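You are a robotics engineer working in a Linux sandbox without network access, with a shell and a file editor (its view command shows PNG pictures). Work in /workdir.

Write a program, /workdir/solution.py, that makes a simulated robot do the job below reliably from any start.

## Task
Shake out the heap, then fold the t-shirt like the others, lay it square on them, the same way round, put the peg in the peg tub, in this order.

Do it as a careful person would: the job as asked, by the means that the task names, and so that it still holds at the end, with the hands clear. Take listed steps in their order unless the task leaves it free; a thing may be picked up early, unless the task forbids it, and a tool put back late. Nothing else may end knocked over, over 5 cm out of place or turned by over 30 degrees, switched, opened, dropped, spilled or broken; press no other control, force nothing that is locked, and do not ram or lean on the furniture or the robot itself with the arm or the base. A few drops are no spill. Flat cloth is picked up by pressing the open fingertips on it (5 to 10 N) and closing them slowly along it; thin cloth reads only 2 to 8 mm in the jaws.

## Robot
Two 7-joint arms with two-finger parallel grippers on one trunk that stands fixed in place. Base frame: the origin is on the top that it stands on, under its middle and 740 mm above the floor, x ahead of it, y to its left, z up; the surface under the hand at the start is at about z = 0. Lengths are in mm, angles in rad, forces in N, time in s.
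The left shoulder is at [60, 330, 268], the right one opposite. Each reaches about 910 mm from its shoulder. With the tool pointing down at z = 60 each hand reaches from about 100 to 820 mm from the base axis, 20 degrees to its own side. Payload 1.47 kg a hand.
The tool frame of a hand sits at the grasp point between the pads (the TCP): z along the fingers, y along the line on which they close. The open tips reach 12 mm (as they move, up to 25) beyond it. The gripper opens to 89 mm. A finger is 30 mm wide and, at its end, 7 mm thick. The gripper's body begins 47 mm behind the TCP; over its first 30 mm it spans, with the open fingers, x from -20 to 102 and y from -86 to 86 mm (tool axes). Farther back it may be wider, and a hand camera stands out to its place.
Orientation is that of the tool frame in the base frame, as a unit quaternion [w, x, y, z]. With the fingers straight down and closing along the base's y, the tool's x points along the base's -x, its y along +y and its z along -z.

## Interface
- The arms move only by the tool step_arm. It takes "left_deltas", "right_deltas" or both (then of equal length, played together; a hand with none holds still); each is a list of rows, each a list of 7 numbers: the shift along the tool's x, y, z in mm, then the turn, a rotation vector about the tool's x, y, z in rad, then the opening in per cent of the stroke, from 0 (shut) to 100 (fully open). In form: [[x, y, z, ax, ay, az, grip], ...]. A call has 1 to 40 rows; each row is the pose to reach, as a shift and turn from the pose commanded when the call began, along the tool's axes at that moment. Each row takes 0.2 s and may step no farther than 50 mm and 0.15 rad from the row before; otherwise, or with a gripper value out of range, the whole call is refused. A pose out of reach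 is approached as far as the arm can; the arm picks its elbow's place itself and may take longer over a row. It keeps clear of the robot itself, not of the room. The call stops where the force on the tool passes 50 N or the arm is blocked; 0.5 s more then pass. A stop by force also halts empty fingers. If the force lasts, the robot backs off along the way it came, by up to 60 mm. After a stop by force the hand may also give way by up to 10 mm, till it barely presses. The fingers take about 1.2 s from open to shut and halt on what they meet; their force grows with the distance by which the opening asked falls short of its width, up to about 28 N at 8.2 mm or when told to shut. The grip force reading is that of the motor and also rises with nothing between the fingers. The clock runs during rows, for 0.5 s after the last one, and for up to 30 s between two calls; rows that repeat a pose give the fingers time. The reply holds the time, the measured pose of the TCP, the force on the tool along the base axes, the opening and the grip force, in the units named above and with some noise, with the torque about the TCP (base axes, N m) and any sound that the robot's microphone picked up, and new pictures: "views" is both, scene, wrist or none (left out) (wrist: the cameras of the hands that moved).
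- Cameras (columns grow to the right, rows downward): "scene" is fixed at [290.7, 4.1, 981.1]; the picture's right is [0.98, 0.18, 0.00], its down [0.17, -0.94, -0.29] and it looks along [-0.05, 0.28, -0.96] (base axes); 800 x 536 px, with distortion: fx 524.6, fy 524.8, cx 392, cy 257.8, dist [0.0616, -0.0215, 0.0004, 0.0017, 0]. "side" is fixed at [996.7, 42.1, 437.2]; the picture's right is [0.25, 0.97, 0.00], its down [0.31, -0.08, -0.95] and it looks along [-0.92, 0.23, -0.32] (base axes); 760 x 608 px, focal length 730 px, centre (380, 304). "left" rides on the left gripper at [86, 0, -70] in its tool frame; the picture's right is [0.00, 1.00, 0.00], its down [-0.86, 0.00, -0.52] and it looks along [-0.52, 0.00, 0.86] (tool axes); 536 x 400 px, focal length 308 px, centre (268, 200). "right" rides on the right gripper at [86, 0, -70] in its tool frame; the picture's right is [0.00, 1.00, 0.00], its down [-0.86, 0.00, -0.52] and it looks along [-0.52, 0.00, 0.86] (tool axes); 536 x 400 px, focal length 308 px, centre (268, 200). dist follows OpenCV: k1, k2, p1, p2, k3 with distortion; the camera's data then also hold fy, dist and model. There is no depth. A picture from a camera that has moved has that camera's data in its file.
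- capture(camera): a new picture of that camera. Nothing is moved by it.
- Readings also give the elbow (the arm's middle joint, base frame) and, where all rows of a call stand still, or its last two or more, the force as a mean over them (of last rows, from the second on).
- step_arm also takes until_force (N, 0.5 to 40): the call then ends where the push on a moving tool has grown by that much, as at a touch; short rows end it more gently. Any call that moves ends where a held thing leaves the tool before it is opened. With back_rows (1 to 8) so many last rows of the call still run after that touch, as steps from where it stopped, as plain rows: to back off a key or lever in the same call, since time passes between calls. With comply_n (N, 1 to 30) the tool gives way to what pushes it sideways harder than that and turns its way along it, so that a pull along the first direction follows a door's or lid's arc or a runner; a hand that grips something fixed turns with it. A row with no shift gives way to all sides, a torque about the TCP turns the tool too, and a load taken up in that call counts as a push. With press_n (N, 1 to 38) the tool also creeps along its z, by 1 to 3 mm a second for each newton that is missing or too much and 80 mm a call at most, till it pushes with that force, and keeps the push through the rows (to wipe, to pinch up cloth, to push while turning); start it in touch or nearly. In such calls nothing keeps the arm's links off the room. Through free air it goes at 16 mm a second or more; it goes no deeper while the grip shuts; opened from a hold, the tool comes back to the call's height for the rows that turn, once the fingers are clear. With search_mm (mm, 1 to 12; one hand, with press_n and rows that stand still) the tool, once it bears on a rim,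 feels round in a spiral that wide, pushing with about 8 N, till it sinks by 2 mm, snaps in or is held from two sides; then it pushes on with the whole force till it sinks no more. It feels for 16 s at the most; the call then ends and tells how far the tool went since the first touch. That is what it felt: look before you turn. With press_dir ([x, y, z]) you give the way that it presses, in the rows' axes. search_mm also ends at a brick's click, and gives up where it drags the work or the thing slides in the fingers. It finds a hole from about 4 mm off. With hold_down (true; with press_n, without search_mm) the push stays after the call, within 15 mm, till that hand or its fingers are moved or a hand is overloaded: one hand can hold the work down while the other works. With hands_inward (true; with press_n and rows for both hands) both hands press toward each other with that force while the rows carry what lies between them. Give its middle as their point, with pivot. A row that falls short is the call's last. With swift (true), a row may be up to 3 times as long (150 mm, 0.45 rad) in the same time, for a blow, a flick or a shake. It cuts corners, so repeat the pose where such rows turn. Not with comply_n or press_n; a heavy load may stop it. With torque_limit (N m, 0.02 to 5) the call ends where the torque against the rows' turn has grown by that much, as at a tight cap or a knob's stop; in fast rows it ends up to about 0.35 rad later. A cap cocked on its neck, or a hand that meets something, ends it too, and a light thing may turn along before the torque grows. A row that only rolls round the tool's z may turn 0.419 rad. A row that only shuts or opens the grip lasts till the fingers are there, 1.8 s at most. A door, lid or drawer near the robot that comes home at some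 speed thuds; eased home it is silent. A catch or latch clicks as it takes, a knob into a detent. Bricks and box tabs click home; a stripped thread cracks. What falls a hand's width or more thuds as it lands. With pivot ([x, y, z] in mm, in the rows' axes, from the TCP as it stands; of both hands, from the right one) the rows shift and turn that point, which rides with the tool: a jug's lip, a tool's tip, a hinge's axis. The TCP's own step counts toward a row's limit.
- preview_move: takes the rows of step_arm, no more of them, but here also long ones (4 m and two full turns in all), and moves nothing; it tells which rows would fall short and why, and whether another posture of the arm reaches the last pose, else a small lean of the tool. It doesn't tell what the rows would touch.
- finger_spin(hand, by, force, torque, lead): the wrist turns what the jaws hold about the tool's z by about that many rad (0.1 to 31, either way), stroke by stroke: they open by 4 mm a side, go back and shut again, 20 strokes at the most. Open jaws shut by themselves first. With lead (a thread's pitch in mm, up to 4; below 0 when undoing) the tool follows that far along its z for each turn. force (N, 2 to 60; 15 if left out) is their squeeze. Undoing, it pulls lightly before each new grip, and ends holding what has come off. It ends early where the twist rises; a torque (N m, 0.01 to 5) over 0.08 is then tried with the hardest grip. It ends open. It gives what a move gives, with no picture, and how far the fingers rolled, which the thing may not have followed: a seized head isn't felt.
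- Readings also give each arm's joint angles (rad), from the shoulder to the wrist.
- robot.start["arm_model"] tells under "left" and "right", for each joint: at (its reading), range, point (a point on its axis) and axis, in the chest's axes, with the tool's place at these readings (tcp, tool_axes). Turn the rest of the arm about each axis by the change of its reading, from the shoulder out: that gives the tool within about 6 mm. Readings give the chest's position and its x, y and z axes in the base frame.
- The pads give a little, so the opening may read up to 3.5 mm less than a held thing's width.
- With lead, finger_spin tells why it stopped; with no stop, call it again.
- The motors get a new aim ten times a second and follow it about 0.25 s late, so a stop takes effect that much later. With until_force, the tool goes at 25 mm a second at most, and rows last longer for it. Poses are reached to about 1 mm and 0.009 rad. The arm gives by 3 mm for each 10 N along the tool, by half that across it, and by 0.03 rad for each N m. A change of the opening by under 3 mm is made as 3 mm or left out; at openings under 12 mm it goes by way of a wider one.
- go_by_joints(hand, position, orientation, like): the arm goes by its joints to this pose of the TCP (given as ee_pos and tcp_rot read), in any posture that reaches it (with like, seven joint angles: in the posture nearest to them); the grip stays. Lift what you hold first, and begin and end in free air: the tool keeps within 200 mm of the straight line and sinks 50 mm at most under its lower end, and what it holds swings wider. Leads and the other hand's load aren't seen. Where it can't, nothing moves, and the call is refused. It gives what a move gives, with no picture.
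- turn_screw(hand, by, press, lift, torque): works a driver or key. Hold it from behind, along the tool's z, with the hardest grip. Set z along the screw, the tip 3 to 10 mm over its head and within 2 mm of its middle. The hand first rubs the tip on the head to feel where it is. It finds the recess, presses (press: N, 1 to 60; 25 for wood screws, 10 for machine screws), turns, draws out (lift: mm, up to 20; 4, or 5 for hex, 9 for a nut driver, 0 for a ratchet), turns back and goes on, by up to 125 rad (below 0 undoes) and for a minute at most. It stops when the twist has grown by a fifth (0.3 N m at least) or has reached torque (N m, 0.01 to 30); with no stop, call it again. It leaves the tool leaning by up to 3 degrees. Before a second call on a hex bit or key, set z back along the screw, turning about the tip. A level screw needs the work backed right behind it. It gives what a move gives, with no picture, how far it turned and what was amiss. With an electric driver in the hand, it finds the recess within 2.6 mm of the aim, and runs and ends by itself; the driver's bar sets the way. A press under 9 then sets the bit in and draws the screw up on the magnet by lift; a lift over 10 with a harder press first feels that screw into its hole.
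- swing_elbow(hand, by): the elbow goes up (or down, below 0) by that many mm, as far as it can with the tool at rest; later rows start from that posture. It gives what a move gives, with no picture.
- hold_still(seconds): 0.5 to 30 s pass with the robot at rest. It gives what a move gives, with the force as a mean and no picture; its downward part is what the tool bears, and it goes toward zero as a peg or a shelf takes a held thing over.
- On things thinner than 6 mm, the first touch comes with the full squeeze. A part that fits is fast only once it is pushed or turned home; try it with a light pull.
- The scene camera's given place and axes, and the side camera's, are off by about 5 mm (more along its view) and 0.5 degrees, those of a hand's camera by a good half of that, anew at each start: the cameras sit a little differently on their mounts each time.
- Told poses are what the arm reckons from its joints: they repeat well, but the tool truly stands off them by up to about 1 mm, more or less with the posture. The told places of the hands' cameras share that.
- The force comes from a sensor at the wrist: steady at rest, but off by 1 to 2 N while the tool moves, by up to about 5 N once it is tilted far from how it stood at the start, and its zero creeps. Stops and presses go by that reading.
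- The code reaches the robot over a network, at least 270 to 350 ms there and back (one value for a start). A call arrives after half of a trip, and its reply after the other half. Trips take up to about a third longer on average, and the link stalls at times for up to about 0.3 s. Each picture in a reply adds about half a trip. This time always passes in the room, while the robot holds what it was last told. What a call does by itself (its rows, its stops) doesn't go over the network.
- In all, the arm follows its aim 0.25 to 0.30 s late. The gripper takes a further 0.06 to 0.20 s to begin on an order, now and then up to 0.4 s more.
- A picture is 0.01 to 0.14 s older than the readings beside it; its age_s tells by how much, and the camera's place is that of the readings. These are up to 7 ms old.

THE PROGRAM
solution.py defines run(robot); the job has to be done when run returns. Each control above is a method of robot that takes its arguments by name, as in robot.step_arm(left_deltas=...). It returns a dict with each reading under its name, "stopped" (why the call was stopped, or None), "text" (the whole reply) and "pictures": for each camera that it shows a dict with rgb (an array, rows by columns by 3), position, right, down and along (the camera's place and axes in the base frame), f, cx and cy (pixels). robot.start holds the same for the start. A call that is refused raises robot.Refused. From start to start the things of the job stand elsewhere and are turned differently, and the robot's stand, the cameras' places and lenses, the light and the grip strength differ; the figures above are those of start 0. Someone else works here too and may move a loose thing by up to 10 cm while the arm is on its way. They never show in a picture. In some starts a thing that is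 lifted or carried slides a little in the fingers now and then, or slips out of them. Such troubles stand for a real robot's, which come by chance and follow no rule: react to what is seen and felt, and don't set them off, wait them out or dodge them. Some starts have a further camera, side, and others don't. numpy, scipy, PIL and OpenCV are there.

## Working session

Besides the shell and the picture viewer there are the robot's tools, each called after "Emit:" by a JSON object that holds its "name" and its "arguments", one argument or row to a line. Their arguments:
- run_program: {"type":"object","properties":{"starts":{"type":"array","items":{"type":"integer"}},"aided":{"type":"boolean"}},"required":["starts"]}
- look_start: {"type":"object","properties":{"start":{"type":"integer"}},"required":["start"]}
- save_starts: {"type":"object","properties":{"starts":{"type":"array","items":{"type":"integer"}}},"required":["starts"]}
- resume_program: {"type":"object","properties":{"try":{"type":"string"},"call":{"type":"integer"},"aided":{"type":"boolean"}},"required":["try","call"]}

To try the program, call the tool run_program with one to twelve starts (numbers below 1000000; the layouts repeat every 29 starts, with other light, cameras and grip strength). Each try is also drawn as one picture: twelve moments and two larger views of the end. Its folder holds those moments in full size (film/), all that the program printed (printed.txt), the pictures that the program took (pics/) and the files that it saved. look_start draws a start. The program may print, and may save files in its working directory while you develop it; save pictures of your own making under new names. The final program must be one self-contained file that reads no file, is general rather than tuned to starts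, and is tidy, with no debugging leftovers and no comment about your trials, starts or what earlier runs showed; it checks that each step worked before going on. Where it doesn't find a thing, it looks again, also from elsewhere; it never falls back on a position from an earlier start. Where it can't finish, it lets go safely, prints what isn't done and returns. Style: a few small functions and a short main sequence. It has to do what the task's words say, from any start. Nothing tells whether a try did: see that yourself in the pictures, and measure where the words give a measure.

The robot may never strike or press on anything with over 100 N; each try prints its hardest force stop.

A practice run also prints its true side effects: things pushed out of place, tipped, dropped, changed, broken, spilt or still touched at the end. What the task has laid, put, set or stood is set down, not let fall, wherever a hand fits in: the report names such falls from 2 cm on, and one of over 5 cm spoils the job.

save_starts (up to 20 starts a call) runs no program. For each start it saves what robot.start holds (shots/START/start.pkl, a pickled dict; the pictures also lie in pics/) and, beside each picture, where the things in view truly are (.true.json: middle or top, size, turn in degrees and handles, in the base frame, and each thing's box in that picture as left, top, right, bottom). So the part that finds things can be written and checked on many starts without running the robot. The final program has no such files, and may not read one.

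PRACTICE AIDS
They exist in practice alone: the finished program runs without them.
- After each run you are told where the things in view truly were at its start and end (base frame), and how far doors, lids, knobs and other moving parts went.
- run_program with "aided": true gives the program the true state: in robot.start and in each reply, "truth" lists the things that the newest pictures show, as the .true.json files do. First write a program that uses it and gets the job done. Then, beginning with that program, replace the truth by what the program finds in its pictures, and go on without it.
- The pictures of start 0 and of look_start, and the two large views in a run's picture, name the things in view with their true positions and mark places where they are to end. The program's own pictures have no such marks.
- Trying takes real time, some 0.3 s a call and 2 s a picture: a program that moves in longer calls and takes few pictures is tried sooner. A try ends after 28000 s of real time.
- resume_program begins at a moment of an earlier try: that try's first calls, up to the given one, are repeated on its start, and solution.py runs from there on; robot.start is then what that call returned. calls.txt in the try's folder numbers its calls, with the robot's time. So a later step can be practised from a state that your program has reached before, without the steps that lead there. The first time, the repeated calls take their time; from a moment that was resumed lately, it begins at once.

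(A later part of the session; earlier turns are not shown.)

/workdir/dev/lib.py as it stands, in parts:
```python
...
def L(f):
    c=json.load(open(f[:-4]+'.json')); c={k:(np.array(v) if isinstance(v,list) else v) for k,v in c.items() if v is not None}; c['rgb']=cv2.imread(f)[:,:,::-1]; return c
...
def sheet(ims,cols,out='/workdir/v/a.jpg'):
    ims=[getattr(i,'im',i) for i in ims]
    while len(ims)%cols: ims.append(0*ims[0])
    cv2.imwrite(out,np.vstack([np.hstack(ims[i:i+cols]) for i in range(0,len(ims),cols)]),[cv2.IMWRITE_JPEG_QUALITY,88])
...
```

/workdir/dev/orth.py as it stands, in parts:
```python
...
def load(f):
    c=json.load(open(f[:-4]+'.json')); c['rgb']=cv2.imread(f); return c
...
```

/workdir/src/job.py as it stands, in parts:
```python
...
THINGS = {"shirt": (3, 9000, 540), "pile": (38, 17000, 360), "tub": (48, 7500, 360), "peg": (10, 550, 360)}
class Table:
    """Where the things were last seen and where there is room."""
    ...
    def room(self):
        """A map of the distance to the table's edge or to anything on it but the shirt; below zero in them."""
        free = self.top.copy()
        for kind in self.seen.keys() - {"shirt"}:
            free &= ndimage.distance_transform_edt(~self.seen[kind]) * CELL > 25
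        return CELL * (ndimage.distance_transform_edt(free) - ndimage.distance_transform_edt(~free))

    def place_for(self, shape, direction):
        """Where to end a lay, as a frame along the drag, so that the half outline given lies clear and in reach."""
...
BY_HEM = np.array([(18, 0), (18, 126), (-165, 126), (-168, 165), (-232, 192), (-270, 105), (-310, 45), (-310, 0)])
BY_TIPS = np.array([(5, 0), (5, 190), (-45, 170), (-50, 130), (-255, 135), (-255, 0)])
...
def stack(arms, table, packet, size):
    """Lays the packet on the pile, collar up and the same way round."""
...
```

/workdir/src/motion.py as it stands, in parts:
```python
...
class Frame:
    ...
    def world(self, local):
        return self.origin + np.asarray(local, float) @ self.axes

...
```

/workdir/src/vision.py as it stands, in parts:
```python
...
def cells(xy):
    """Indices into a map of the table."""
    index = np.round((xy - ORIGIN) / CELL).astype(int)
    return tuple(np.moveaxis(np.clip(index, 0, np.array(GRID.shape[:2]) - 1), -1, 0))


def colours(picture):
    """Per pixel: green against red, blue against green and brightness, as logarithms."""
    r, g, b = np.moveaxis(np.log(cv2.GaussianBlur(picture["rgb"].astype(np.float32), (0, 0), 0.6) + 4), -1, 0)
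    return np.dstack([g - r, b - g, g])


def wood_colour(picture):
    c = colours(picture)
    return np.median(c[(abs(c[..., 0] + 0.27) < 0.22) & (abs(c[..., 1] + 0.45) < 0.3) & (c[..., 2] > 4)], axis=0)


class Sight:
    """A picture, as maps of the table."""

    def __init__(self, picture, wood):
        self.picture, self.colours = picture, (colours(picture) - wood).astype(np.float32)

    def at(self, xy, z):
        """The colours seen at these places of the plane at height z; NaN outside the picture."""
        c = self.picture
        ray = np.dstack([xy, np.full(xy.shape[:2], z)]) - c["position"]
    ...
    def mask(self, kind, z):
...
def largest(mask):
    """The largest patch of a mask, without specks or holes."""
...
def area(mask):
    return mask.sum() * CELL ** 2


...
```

View /workdir/v/a.jpg

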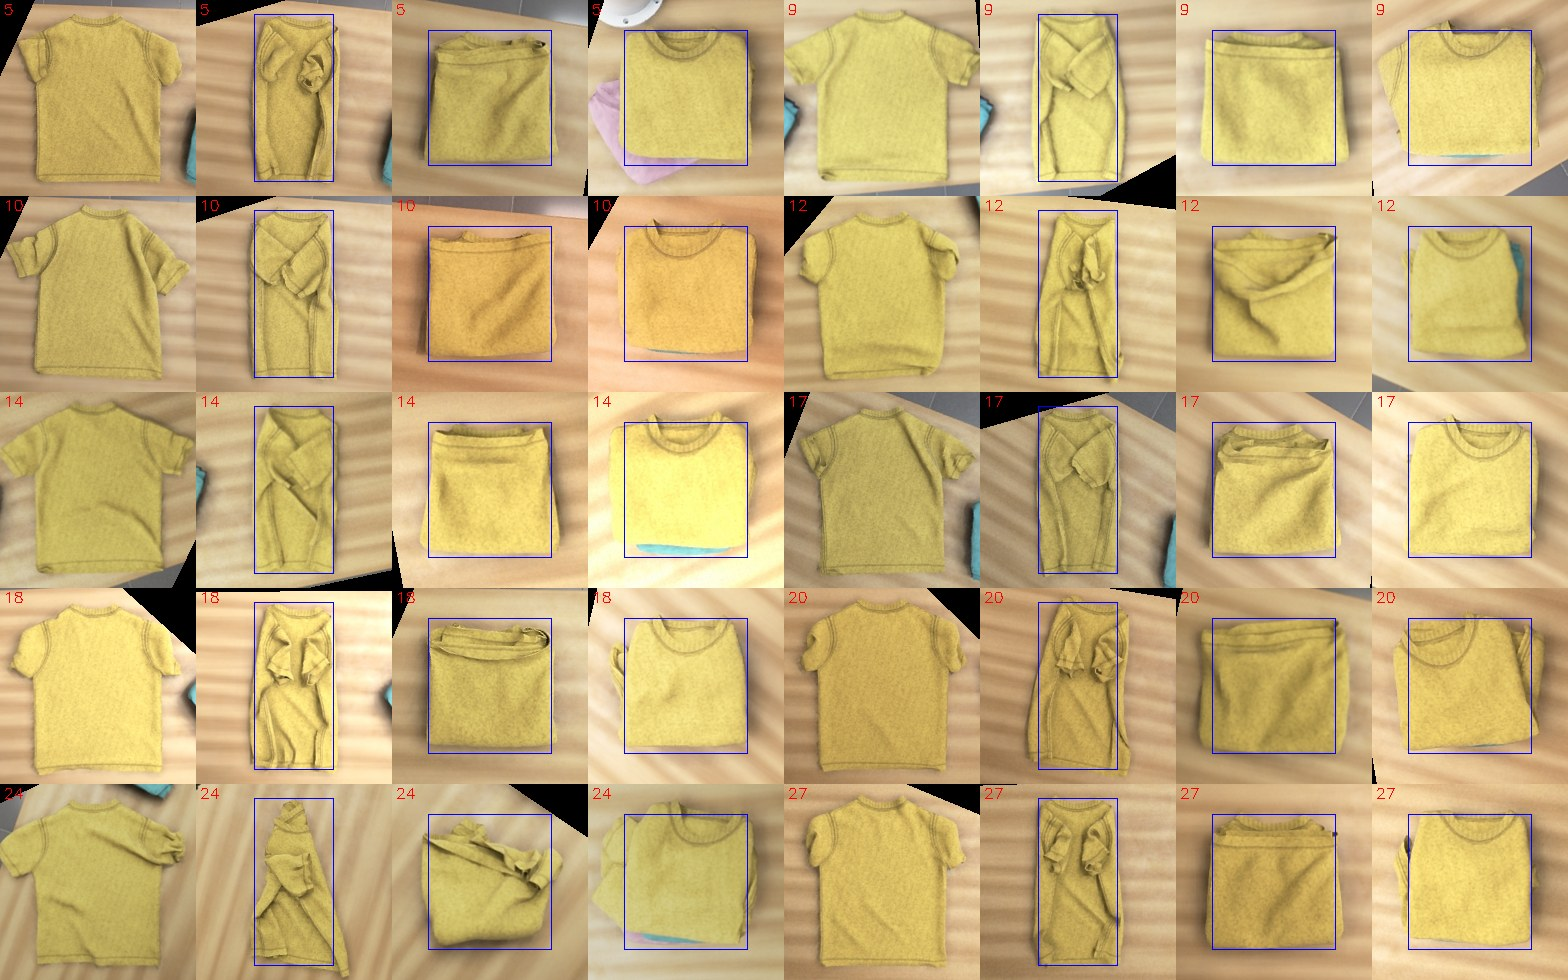

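View /workdir/v/a.jpg

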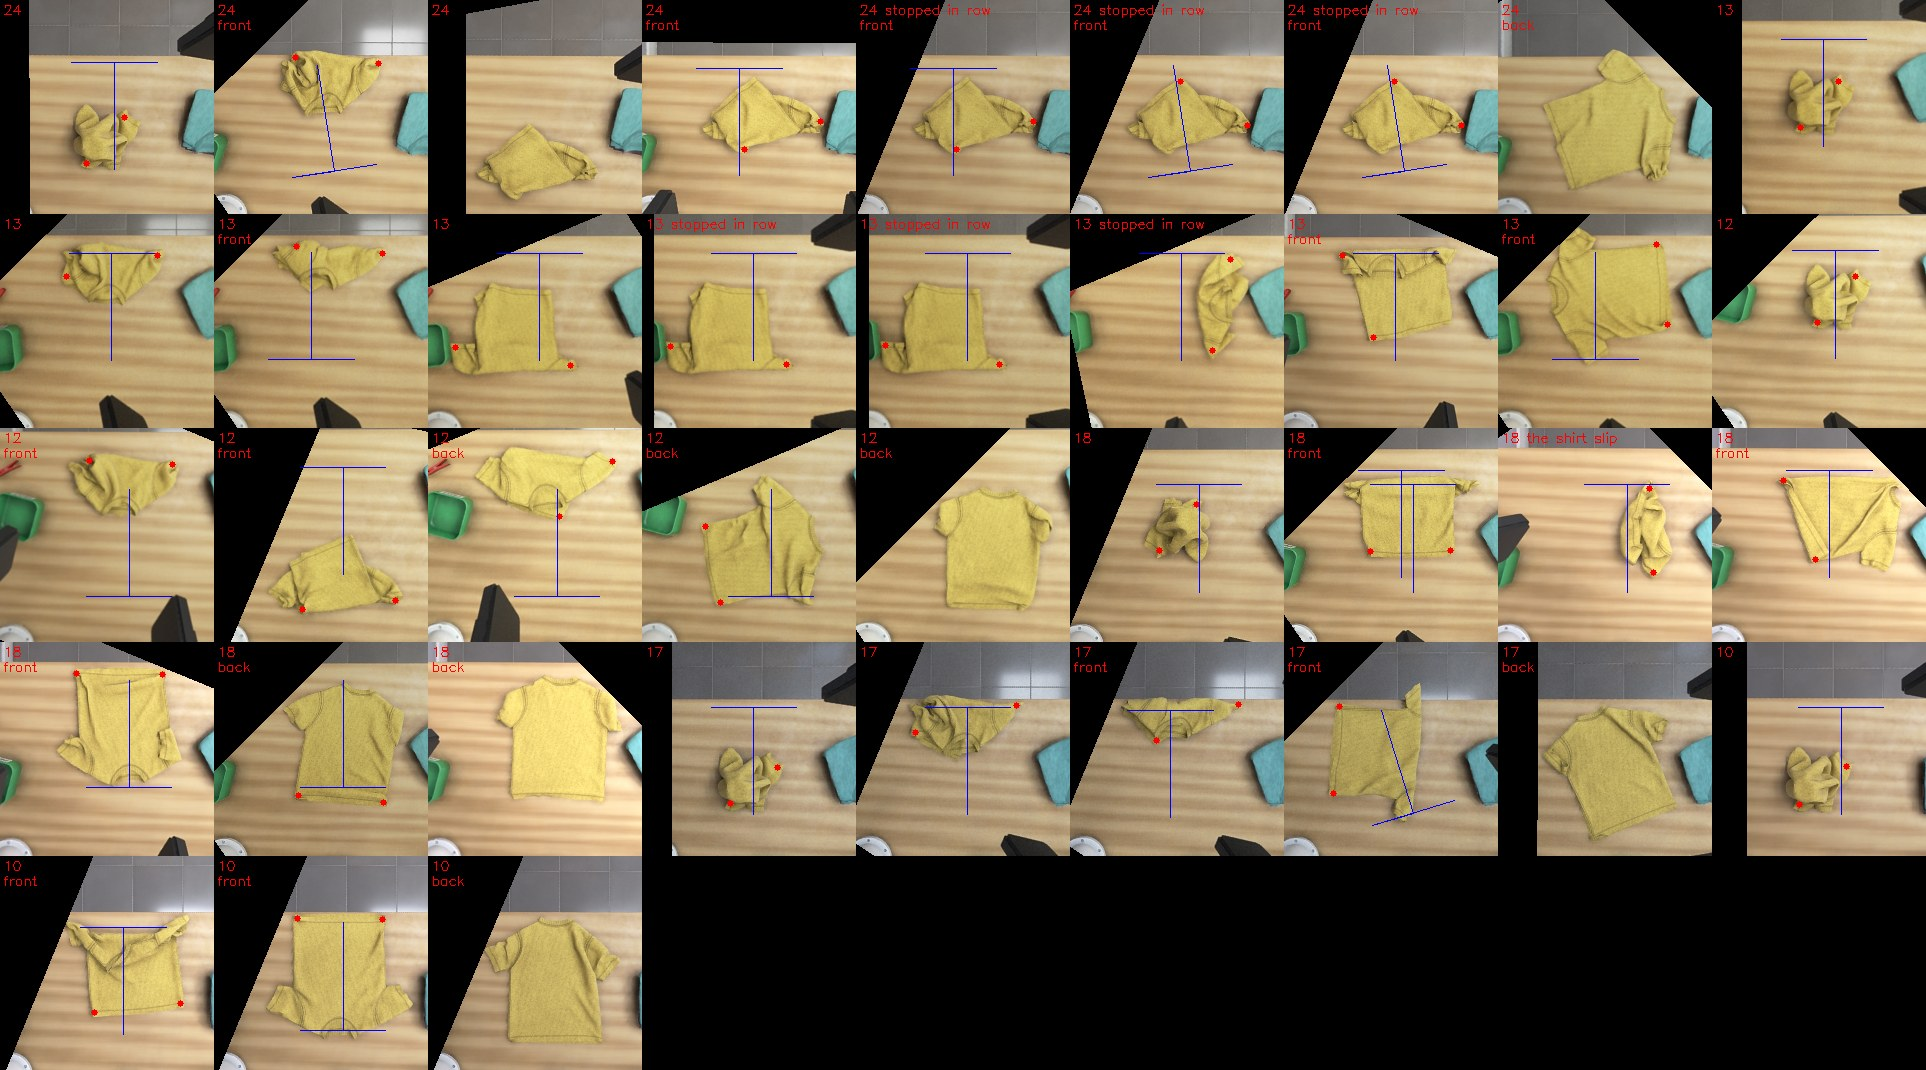

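View /workdir/v/b.jpg

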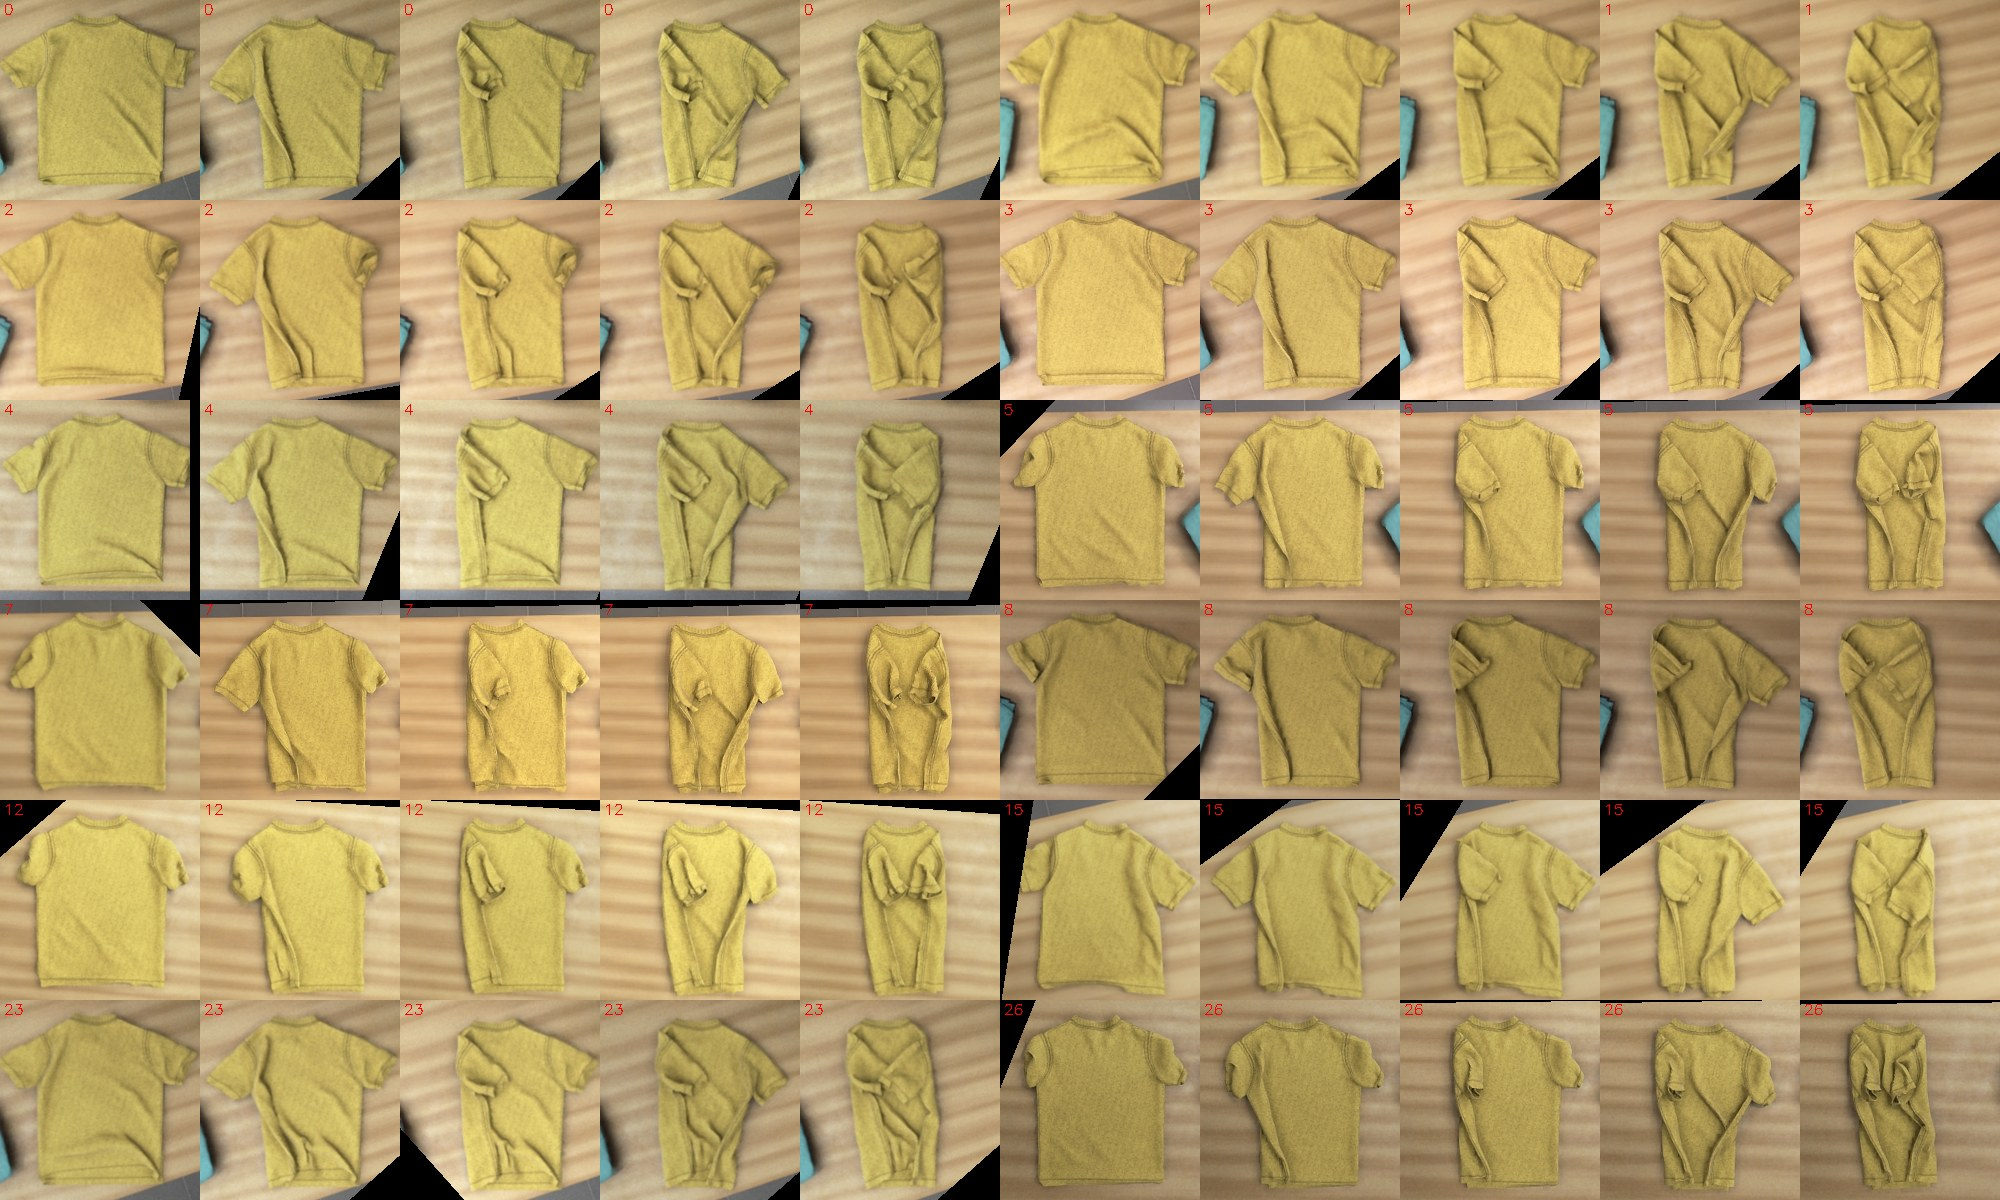

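```bash
cd /workdir && for d in 022_start12 025_start12 025_start24 025_start27 025_start28; do echo == $d; grep -m1 -A12 "<< choose_tips" runs/$d/log.txt | grep -v ">> spread\|place_for" | sed 's/ e\[[^]]*\]//g' | cut -c1-215 | head -8; done; python3 - <<'E'
exec(open('/workdir/dev/lib.py').read())
fs=[f for f in sorted(glob.glob(f'/workdir/runs/025_start28/pics/*.png')) if not os.path.basename(f).startswith('000')]
print(len(fs)); ims=[cv2.resize(cv2.imread(f),(268,200)) for f in fs[4:16]]
sheet(ims,6)
E
grep -v "step\|go_b" runs/025_start28/log.txt | cut -c1-80 | head -30
```

```text
== 022_start12
<< choose_tips ([488.7, -38.5],[362.6, 66.5])
21 step 42.3 l[363, 66, 195] F[0.1, 0.1, -0.2] w35.6 r[488, -39, 194] F[-0.2, -0.7, -0.3] w36.0  [[483, 58, 2], [444, 43, 2], [349, 71, 4], [464, -70, 1]] open 0.25 top 109.0
22 step 44.4 l[362, 67, 31] F[-0.2, 0.1, 0.8] w35.6 r[489, -38, 31] F[-0.4, -0.1, 0.4] w36.0  [[485, 58, 2], [444, 45, 2], [350, 73, 5], [464, -70, 1]] open 0.26 top 76.0
23 step 52.3 l[364, 66, 28] F[0.5, 0.6, 6.9] w6.0 r[491, -37, 28] F[-0.6, -0.2, 6.6] w6.4  [[487, 57, 2], [444, 45, 2], [356, 76, 6], [477, -58, 1]] open 0.24 top 79.0
24 step 55.7 l[445, 91, 398] F[0.0, -0.1, -0.4] w4.3 r[443, -60, 398] F[-0.3, -0.1, -0.5] w6.0  [[414, -91, 169], [431, 106, 166], [444, 104, 375], [441, -70, 344]] open 0.2 top 392.0
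25 step 62.2 l[444, 194, 402] F[-0.2, -1.0, -0.3] w4.3 r[444, -161, 402] F[-0.2, 1.0, -0.6] w6.0 ["stopped in row 28 (right hand): the force on the tool changed by as much as was asked; the commanded pose now lies o
26 step 63.3 l[443, 183, 402] F[-0.1, 0.0, -0.2] w4.3 r[443, -151, 401] F[0.0, 0.0, -0.4] w6.0  [[446, -108, 169], [448, 122, 173], [442, 196, 379], [448, -157, 345]] open 0.17 top 395.0
27 step 66.7 l[443, 183, 402] F[-0.1, -0.1, -0.5] w4.3 r[443, -152, 402] F[0.0, -0.1, -0.7] w6.0  [[418, -108, 171], [422, 122, 173], [442, 196, 379], [448, -157, 345]] open 0.17 top 395.0
== 025_start12
<< choose_tips ([496.3, -39.7],[368.6, 65.0])
32 go_b 52.2 l[369, 66, 184] F[0.0, 0.3, -0.1] w88.8 r[410, -380, 315] F[-0.2, -0.1, 0.0] w88.8  [[483, 58, 2], [444, 43, 2], [349, 71, 4], [464, -70, 1]] open 0.25 top 109.0
33 go_b 54.4 l[369, 65, 185] F[0.0, 0.3, -0.1] w88.8 r[496, -39, 185] F[-0.1, -0.3, -0.6] w88.8  [[483, 58, 2], [444, 43, 2], [349, 71, 4], [464, -70, 1]] open 0.25 top 109.0
34 step 56.5 l[368, 64, 32] F[-0.5, 0.3, 3.5] w35.6 r[497, -40, 31] F[0.0, -0.2, -0.2] w36.0  [[484, 58, 2], [444, 44, 1], [348, 73, 1], [464, -70, 1]] open 0.25 top 70.0
35 step 64.4 l[370, 64, 30] F[0.9, 1.5, 7.0] w6.0 r[498, -39, 28] F[0.2, -0.8, 5.8] w4.8  [[483, 58, 2], [444, 44, 2], [359, 79, 5], [477, -60, 1]] open 0.24 top 70.0
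36 step 67.5 l[444, 90, 398] F[-0.1, 0.2, -0.4] w4.8 r[442, -62, 398] F[0.2, -0.2, -0.4] w4.3  [[470, 54, 203], [462, 11, 299], [443, 110, 373], [439, -66, 348]] open 0.15 top 418.0
37 step 71.5 l[444, 144, 400] F[0.2, -0.9, -0.3] w2.8 r[442, -114, 400] F[0.2, 0.7, -0.5] w4.3 ["stopped in row 16 (right hand): the force on the tool changed by as much as was asked; the commanded pose now lies on 
38 step 72.6 l[443, 135, 402] F[-0.2, 0.1, -0.3] w2.8 r[444, -103, 402] F[0.0, 0.2, -0.5] w4.3  [[469, 27, 212], [452, 47, 288], [443, 154, 376], [443, -105, 349]] open 0.17 top 407.0
== 025_start24
<< choose_tips ([343.2, 14.1],[213.8, 119.0])
32 go_b 61.0 l[216, 116, 185] F[-0.1, -0.3, 0.1] w88.8 r[410, -380, 315] F[0.3, -0.6, 0.4] w88.8  [[333, 108, 2], [294, 93, 2], [199, 121, 4], [314, -20, 1]] open 0.25 top 109.0
33 go_b 63.1 l[215, 116, 185] F[0.0, -0.2, -0.1] w88.8 r[344, 13, 185] F[0.7, -0.2, 0.3] w88.8  [[333, 108, 2], [294, 93, 2], [199, 121, 4], [314, -20, 1]] open 0.25 top 109.0
34 step 65.2 l[214, 118, 33] F[-0.2, 0.6, 6.0] w35.6 r[344, 15, 31] F[0.1, -0.2, -0.1] w36.0  [[333, 108, 2], [294, 95, 1], [200, 124, 5], [314, -20, 1]] open 0.25 top 69.0
35 step 73.2 l[216, 117, 33] F[1.1, 0.1, 7.3] w6.8 r[345, 16, 28] F[0.7, -0.2, 5.3] w6.4  [[332, 111, 2], [292, 96, 2], [211, 126, 7], [328, -9, 1]] open 0.24 top 69.0
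36 step 76.5 l[373, 118, 398] F[0.0, 0.1, -0.3] w3.6 r[370, -39, 399] F[0.2, -0.1, -0.5] w6.0  [[381, 62, 194], [376, 86, 256], [371, 128, 371], [373, -47, 349]] open 0.18 top 390.0
37 step 80.0 l[372, 163, 400] F[0.2, -0.9, -0.2] w3.6 r[371, -84, 400] F[0.2, 0.3, -0.2] w6.0 ["stopped in row 14 (right hand): the force on the tool changed by as much as was asked; the commanded pose now lies on t
38 step 81.1 l[371, 153, 402] F[0.1, 0.1, 0.3] w3.6 r[371, -73, 402] F[0.3, -0.2, -0.1] w6.0  [[396, 61, 213], [380, 96, 265], [369, 164, 375], [377, -81, 353]] open 0.18 top 399.0
== 025_start27
<< choose_tips ([442.0, 12.0],[313.0, 118.3])
32 go_b 52.1 l[313, 119, 185] F[0.2, -0.2, -0.7] w88.7 r[410, -380, 315] F[0.2, -0.2, 0.1] w88.7  [[433, 108, 2], [394, 93, 2], [299, 121, 4], [414, -20, 1]] open 0.25 top 109.0
33 go_b 54.2 l[313, 118, 185] F[-0.2, -0.2, 0.0] w88.7 r[442, 12, 184] F[-0.3, -0.3, 0.0] w88.7  [[433, 108, 2], [394, 93, 2], [299, 121, 4], [414, -20, 1]] open 0.25 top 109.0
34 step 56.3 l[313, 118, 31] F[0.1, -0.2, 0.7] w36.0 r[442, 12, 32] F[-0.3, -0.5, -0.2] w36.0  [[433, 108, 2], [394, 94, 2], [300, 123, 4], [414, -21, 1]] open 0.25 top 80.0
35 step 60.5 l[315, 117, 28] F[0.6, 0.5, 7.2] w4.4 r[444, 13, 27] F[-0.2, -0.6, 5.7] w4.8  [[433, 108, 2], [394, 94, 2], [309, 125, 12], [429, -8, 2]] open 0.22 top 82.0
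36 step 63.8 l[450, 79, 399] F[-0.4, -0.4, -0.1] w4.4 r[451, -78, 398] F[-0.3, -0.2, -0.7] w4.4  [[420, -101, 175], [440, 100, 172], [449, 89, 383], [451, -78, 346]] open 0.2 top 393.0
37 step 70.1 l[450, 177, 402] F[-0.2, -1.6, -0.3] w4.4 r[452, -178, 401] F[0.1, 0.9, -0.5] w4.4 ["stopped in row 27 (left hand): the force on the tool changed by as much as was asked; the commanded pose now lies on 
38 step 71.1 l[451, 167, 402] F[-0.2, -0.5, -0.5] w4.4 r[451, -167, 402] F[0.2, 0.8, -0.7] w4.4  [[450, -125, 174], [462, 104, 174], [450, 177, 386], [456, -170, 352]] open 0.17 top 397.0
== 025_start28
<< choose_tips ([110.8, -187.9],[261.6, 162.9])
35 go_b 63.3 l[265, 161, 185] F[0.0, -0.3, -0.1] w88.9 r[410, -380, 315] F[0.0, 0.1, -0.1] w88.9  [[383, 158, 2], [344, 143, 2], [249, 171, 4], [364, 30, 1]] open 0.25 top 109.0
36 go_b 65.5 l[264, 161, 185] F[-0.2, -0.3, 0.0] w88.9 r[115, -175, 180] F[0.3, 0.8, -0.3] w88.9  [[383, 158, 2], [344, 143, 2], [249, 171, 4], [364, 30, 1]] open 0.25 top 109.0
37 step 67.8 l[262, 162, 33] F[0.3, 0.5, 5.9] w35.1 r[114, -180, 30] F[0.1, 0.5, 0.0] w35.9  [[383, 158, 2], [346, 145, 2], [250, 170, 6], [365, 29, 1]] open 0.25 top 64.0
38 step 80.0 l[262, 162, 29] F[0.1, -0.4, 6.4] w2.0 r[114, -182, 28] F[0.0, -0.8, 5.1] w0.0  [[383, 158, 2], [346, 144, 2], [263, 163, 3], [365, 29, 1]] open 0.25 top 64.0
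!! spread a corner was not caught
>> let_go (,)
39 step 83.8 r[120, -163, 153] F[0.1, 0.5, -0.2] w26.9  [[383, 158, 2], [346, 144, 2], [263, 163, 3], [365, 29, 1]] open 0.25 top 64.0
17
PARAMS {'HEM_DEPTH': 43}
4 capture {'camera': 'left'}
7 capture {'camera': 'left'}
11 capture {'camera': 'right'}
14 capture {'camera': 'right'}
15 capture {'camera': 'scene'}
>> shake_out (,)
19 capture {'camera': 'left'}
22 capture {'camera': 'left'}
== find_hem None
>> choose_tips (,mask83558,[[0.0, 0.0]])
25 capture {'camera': 'left'}
28 capture {'camera': 'left'}
31 capture {'camera': 'left'}
34 capture {'camera': 'left'}
<< choose_tips ([110.8, -187.9],[261.6, 162.9])
>> spread (,,([110.8, -187.9],[261.6, 162.9]),[[5, 0], [5, 190], [-45, 170], [-5
== place_for F(536,128,-0)
!! spread a corner was not caught
>> let_go (,)
<< let_go None
44 capture {'camera': 'right'}
48 capture {'camera': 'left'}
51 capture {'camera': 'left'}
54 capture {'camera': 'left'}
57 capture {'camera': 'left'}
!! shake_out the shirt was not found
Traceback (most recent call last):
  File "solution.py", line 875, in run
    try: _run(spy)
```

View /workdir/v/a.jpg

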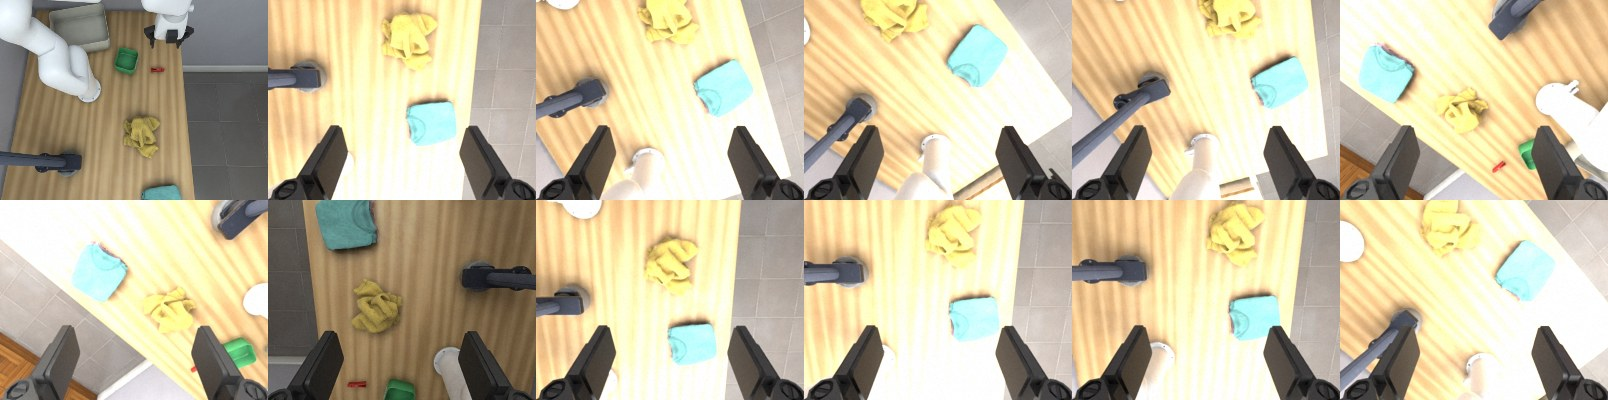

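```bash
cd /workdir && python3 - <<'E'
exec(open('/workdir/dev/lib.py').read())
R=[]
for d in sorted(glob.glob('/workdir/runs/0[12][2359]_start*/')):
    fs=sorted(glob.glob(d+'pics/*.png'))
    for cam in ('left','right'):
        v=[]
        for f in [f for f in fs if cam in f][1::2]:
            im=cv2.imread(f)[60:300:4,120:420:4]; v.append(((im[...,2]>250).mean(),(im[...,1]>250).mean(),np.median(im[...,1]),f))
        if v: R.append((*max(v),np.mean([x[0] for x in v])))
R.sort(reverse=True)
for r in R[:14]: print('%.2f %.2f %3.0f %s mean %.2f'%(r[0],r[1],r[2],r[3][14:],r[4]))
print(len(R), [ (int(r[2]),r[3][14:]) for r in sorted(R,key=lambda r:r[2])[:4]])
json.dump([r[3] for r in R[:14]],open('/workdir/dev/over.json','w'))
import matplotlib; matplotlib.use('Agg')
E
python3 - <<'E'
exec(open('/workdir/dev/lib.py').read())
fs=['/workdir/runs/025_start28/pics/'+n for n in ('024_left.png','039_left.png')]+sorted(glob.glob('/workdir/runs/025_start14/pics/*right.png'))[-6:-5]
ims=[]
for f in fs:
    im=cv2.imread(f); ims+=[im]+[cv2.cvtColor(im[...,k],cv2.COLOR_GRAY2BGR) for k in (0,1)]
sheet([cv2.resize(i,(402,300)) for i in ims],3)
E
```

```text
0.79 0.45 247 025_start28/pics/039_left.png mean 0.73
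0.62 0.24 229 025_start14/pics/173_right.png mean 0.23
0.60 0.15 230 022_start15/pics/005_right.png mean 0.31
0.60 0.15 230 015_start15/pics/005_right.png mean 0.60
0.60 0.15 230 019_start15/pics/005_right.png mean 0.22
0.58 0.13 229 013_start15/pics/004_right.png mean 0.15
0.48 0.28 224 025_start9/pics/031_left.png mean 0.07
0.44 0.08 222 012_start15/pics/005_right.png mean 0.28
0.35 0.09 220 019_start3/pics/005_right.png mean 0.14
0.24 0.01 201 025_start18/pics/082_right.png mean 0.08
0.23 0.08 179 022_start7/pics/146_right.png mean 0.05
0.15 0.03 173 019_start7/pics/144_right.png mean 0.04
0.15 0.00 180 025_start10/pics/178_right.png mean 0.04
0.11 0.00 179 022_start7/pics/017_left.png mean 0.01
124 [(117, '019_start26/pics/168_left.png'), (118, '025_start17/pics/227_left.png'), (118, '022_start11/pics/019_left.png'), (118, '012_start8/pics/004_left.png')]Traceback (most recent call last):
  File "<stdin>", line 14, in <module>
ModuleNotFoundError: No module named 'matplotlib'
```

View /workdir/v/a.jpg

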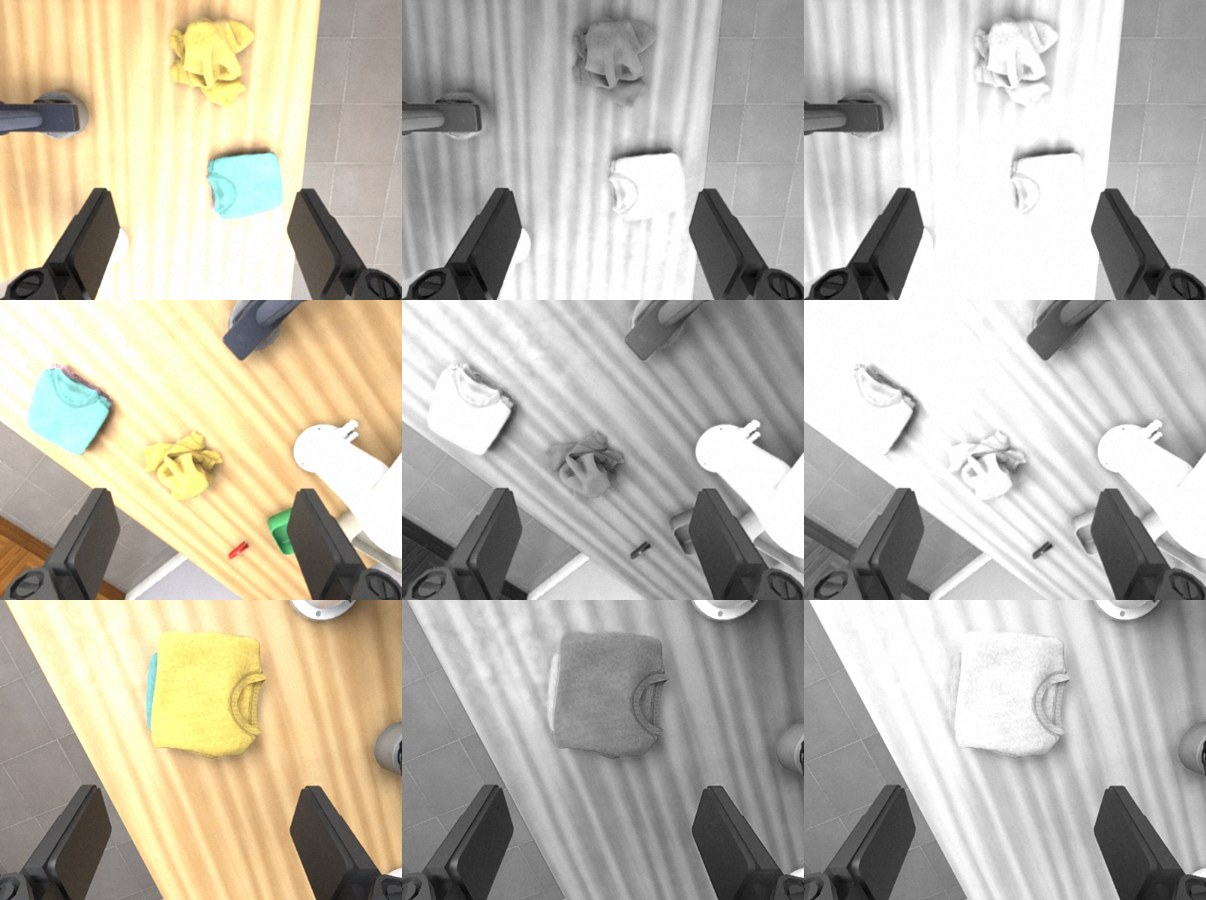

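```bash
cd /workdir && python3 - <<'E'
exec(open('/workdir/dev/lib.py').read())
for f in json.load(open('dev/over.json'))[:7:1]+['/workdir/runs/025_start28/pics/024_left.png']:
    p=L(f); im=cv2.GaussianBlur(p['rgb'].astype(np.float32),(0,0),.6); c=colours(p)
    ok=(abs(c[...,0]+.27)<.22)&(abs(c[...,1]+.45)<.3)&(c[...,2]>4)&(im[...,0]<240); w=np.median(c[ok],axis=0)
    print(f[14:],'wood',w.round(2),ok.sum())
    for lo,hi in ((200,235),(235,248),(248,256)):
        m=(im[...,0]>=246)&(im[...,1]>=lo)&(im[...,1]<hi)
        print('  G',lo,hi,np.histogram(c[m][:,1]-w[1],np.arange(-.45,.11,.04))[0].tolist())
print(np.arange(-.45,.11,.04).round(2))
E
```

```text
025_start28/pics/039_left.png wood [-0.2  -0.33  5.18] 27059
  G 200 235 [0, 0, 0, 91, 194, 90, 48, 33, 42, 62, 6884, 17895, 4182, 213]
  G 235 248 [0, 0, 0, 55, 209, 94, 73, 50, 48, 53, 1088, 8905, 2905, 147]
  G 248 256 [0, 0, 0, 7, 184, 498, 654, 581, 558, 384, 248, 4812, 9659, 6601]
025_start14/pics/173_right.png wood [-0.19 -0.32  5.2 ] 52493
  G 200 235 [0, 0, 0, 134, 1387, 207, 35, 22, 18, 43, 4411, 20560, 8609, 691]
  G 235 248 [0, 0, 0, 144, 4156, 404, 61, 39, 19, 27, 31, 4225, 5471, 4469]
  G 248 256 [0, 0, 0, 8, 3337, 4642, 1906, 801, 202, 99, 55, 646, 3518, 5918]
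022_start15/pics/005_right.png wood [-0.16 -0.31  5.23] 50827
  G 200 235 [0, 0, 0, 0, 21, 5, 0, 0, 0, 0, 651, 8985, 14507, 209]
  G 235 248 [0, 0, 0, 0, 0, 0, 0, 0, 0, 0, 0, 41, 6374, 12425]
  G 248 256 [0, 0, 0, 0, 0, 0, 0, 0, 0, 0, 0, 0, 0, 939]
015_start15/pics/005_right.png wood [-0.16 -0.31  5.23] 50941
  G 200 235 [0, 0, 0, 0, 18, 2, 0, 0, 0, 0, 678, 9010, 14459, 205]
  G 235 248 [0, 0, 0, 0, 0, 0, 0, 0, 0, 0, 0, 46, 6412, 12387]
  G 248 256 [0, 0, 0, 0, 0, 0, 0, 0, 0, 0, 0, 0, 1, 989]
019_start15/pics/005_right.png wood [-0.16 -0.31  5.24] 50912
  G 200 235 [0, 0, 0, 0, 15, 5, 0, 0, 0, 0, 731, 9099, 14163, 175]
  G 235 248 [0, 0, 0, 0, 0, 0, 0, 0, 0, 0, 0, 40, 6606, 12265]
  G 248 256 [0, 0, 0, 0, 0, 0, 0, 0, 0, 0, 0, 0, 0, 1069]
013_start15/pics/004_right.png wood [-0.16 -0.31  5.23] 47713
  G 200 235 [0, 0, 0, 0, 0, 2, 0, 0, 0, 0, 649, 8532, 15566, 446]
  G 235 248 [0, 0, 0, 0, 0, 0, 0, 0, 0, 0, 0, 14, 4843, 12920]
  G 248 256 [0, 0, 0, 0, 0, 0, 0, 0, 0, 0, 0, 0, 0, 427]
025_start9/pics/031_left.png wood [-0.11 -0.25  5.3 ] 22034
  G 200 235 [0, 0, 0, 0, 221, 141, 24, 19, 8, 12, 241, 12126, 10586, 889]
  G 235 248 [0, 0, 0, 0, 501, 279, 74, 47, 50, 43, 32, 2966, 11874, 2707]
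  G 248 256 [0, 0, 0, 0, 283, 1058, 1236, 664, 286, 265, 127, 453, 11391, 7897]
025_start28/pics/024_left.png wood [-0.18 -0.3   5.16] 15563
  G 200 235 [0, 0, 80, 315, 363, 416, 170, 74, 59, 648, 13895, 11976, 1807, 112]
  G 235 248 [0, 0, 53, 621, 293, 183, 183, 122, 50, 75, 3875, 8942, 721, 139]
  G 248 256 [0, 0, 2, 590, 721, 669, 1241, 800, 282, 48, 1312, 8880, 8459, 7885]
[-0.45 -0.41 -0.37 -0.33 -0.29 -0.25 -0.21 -0.17 -0.13 -0.09 -0.05 -0.01
  0.03  0.07  0.11]
```

```bash
cd /workdir && python3 - <<'E'
p='/workdir/src/vision.py'; s=open(p).read()
def rep(a,b):
    global s
    assert s.count(a)==1,(a,s.count(a)); s=s.replace(a,b)
a=s.index('def colours'); b=s.index('    def at(')
s=s[:a]+'''def colours(picture):
    """Per pixel: green against red, blue against green and brightness, as logarithms; and where red is clipped."""
    r, g, b = np.moveaxis(np.log(cv2.GaussianBlur(picture["rgb"].astype(np.float32), (0, 0), 0.6) + 4), -1, 0)
    return np.dstack([g - r, b - g, (r + g + b) / 3]), r > np.log(250)


def wood_colour(picture):
    c, clipped = colours(picture)
    return np.median(c[(abs(c[..., 0] + 0.27) < 0.22) & (abs(c[..., 1] + 0.45) < 0.3) & (c[..., 2] > 4) & ~clipped], axis=0)


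class Sight:
    """A picture, as maps of the table, with its colours taken against the table's wood."""

    def __init__(self, picture, wood):
        c, clipped = colours(picture)
        self.picture, self.colours = picture, (c - wood).astype(np.float32)
        self.colours[clipped] = np.minimum(self.colours[clipped], (0.025, 0.1, np.inf))

'''+s[b:]
open(p,'w').write(s)
E
cat > dev/surv.py <<'E'
exec(open('/workdir/dev/lib.py').read())
ims=[]
for a in sys.argv[1:]:
    run,s=a.split(':'); fs=[f for f in sorted(glob.glob(f'/workdir/runs/{run}_start{s}/pics/*.png')) if not os.path.basename(f).startswith('000')][:5]
    T=Table(None); S=[]
    for f in fs:
        cam=f[:-4].split('_')[-1]; p=L(f); T.wood.setdefault(cam,wood_colour(p)); S.append(Sight(p,T.wood[cam]))
    T.take_in(S) if hasattr(T,'take_in') else None
    T.top=ndimage.binary_opening(np.any([x.mask("table",0) for x in S],axis=0),iterations=4)
    for kind,(z,least,_) in THINGS.items():
        m=max((largest(x.mask(kind,z)) for x in S),key=area)
        if area(m)>least/2: T.seen[kind]=m
    im=np.dstack([T.top*120]*3).astype(np.uint8); im[T.room()>0]=200
    for k,c in (('shirt',(0,220,220)),('pile',(200,200,0)),('tub',(0,160,0)),('peg',(0,0,255))):
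        if k in T.seen: im[T.seen[k]]=c
    for shape,dr,col in ((BY_TIPS,0,(255,0,0)),(BY_HEM,0,(0,0,255)),(BY_HEM,np.pi,(255,0,255))):
        F=T.place_for(shape,dr); pts=F.world(np.vstack([shape,shape[::-1]*[1,-1]])); cv2.polylines(im,[np.stack(cells(pts)[::-1],-1).astype(np.int32)],True,col,3)
    im=cv2.resize(np.ascontiguousarray(im[::-1,::-1][60:,60:880]),None,fx=.38,fy=.38,interpolation=cv2.INTER_AREA); cv2.putText(im,s,(3,14),0,.5,(0,0,255)); ims.append(im)
sheet(ims,5)
E
python3 dev/surv.py 025:5 025:10 025:12 025:13 025:14 025:17 025:18 025:24 025:28 025:9 022:4 022:15 022:23 022:11 022:16
```

```text
(no output)
```

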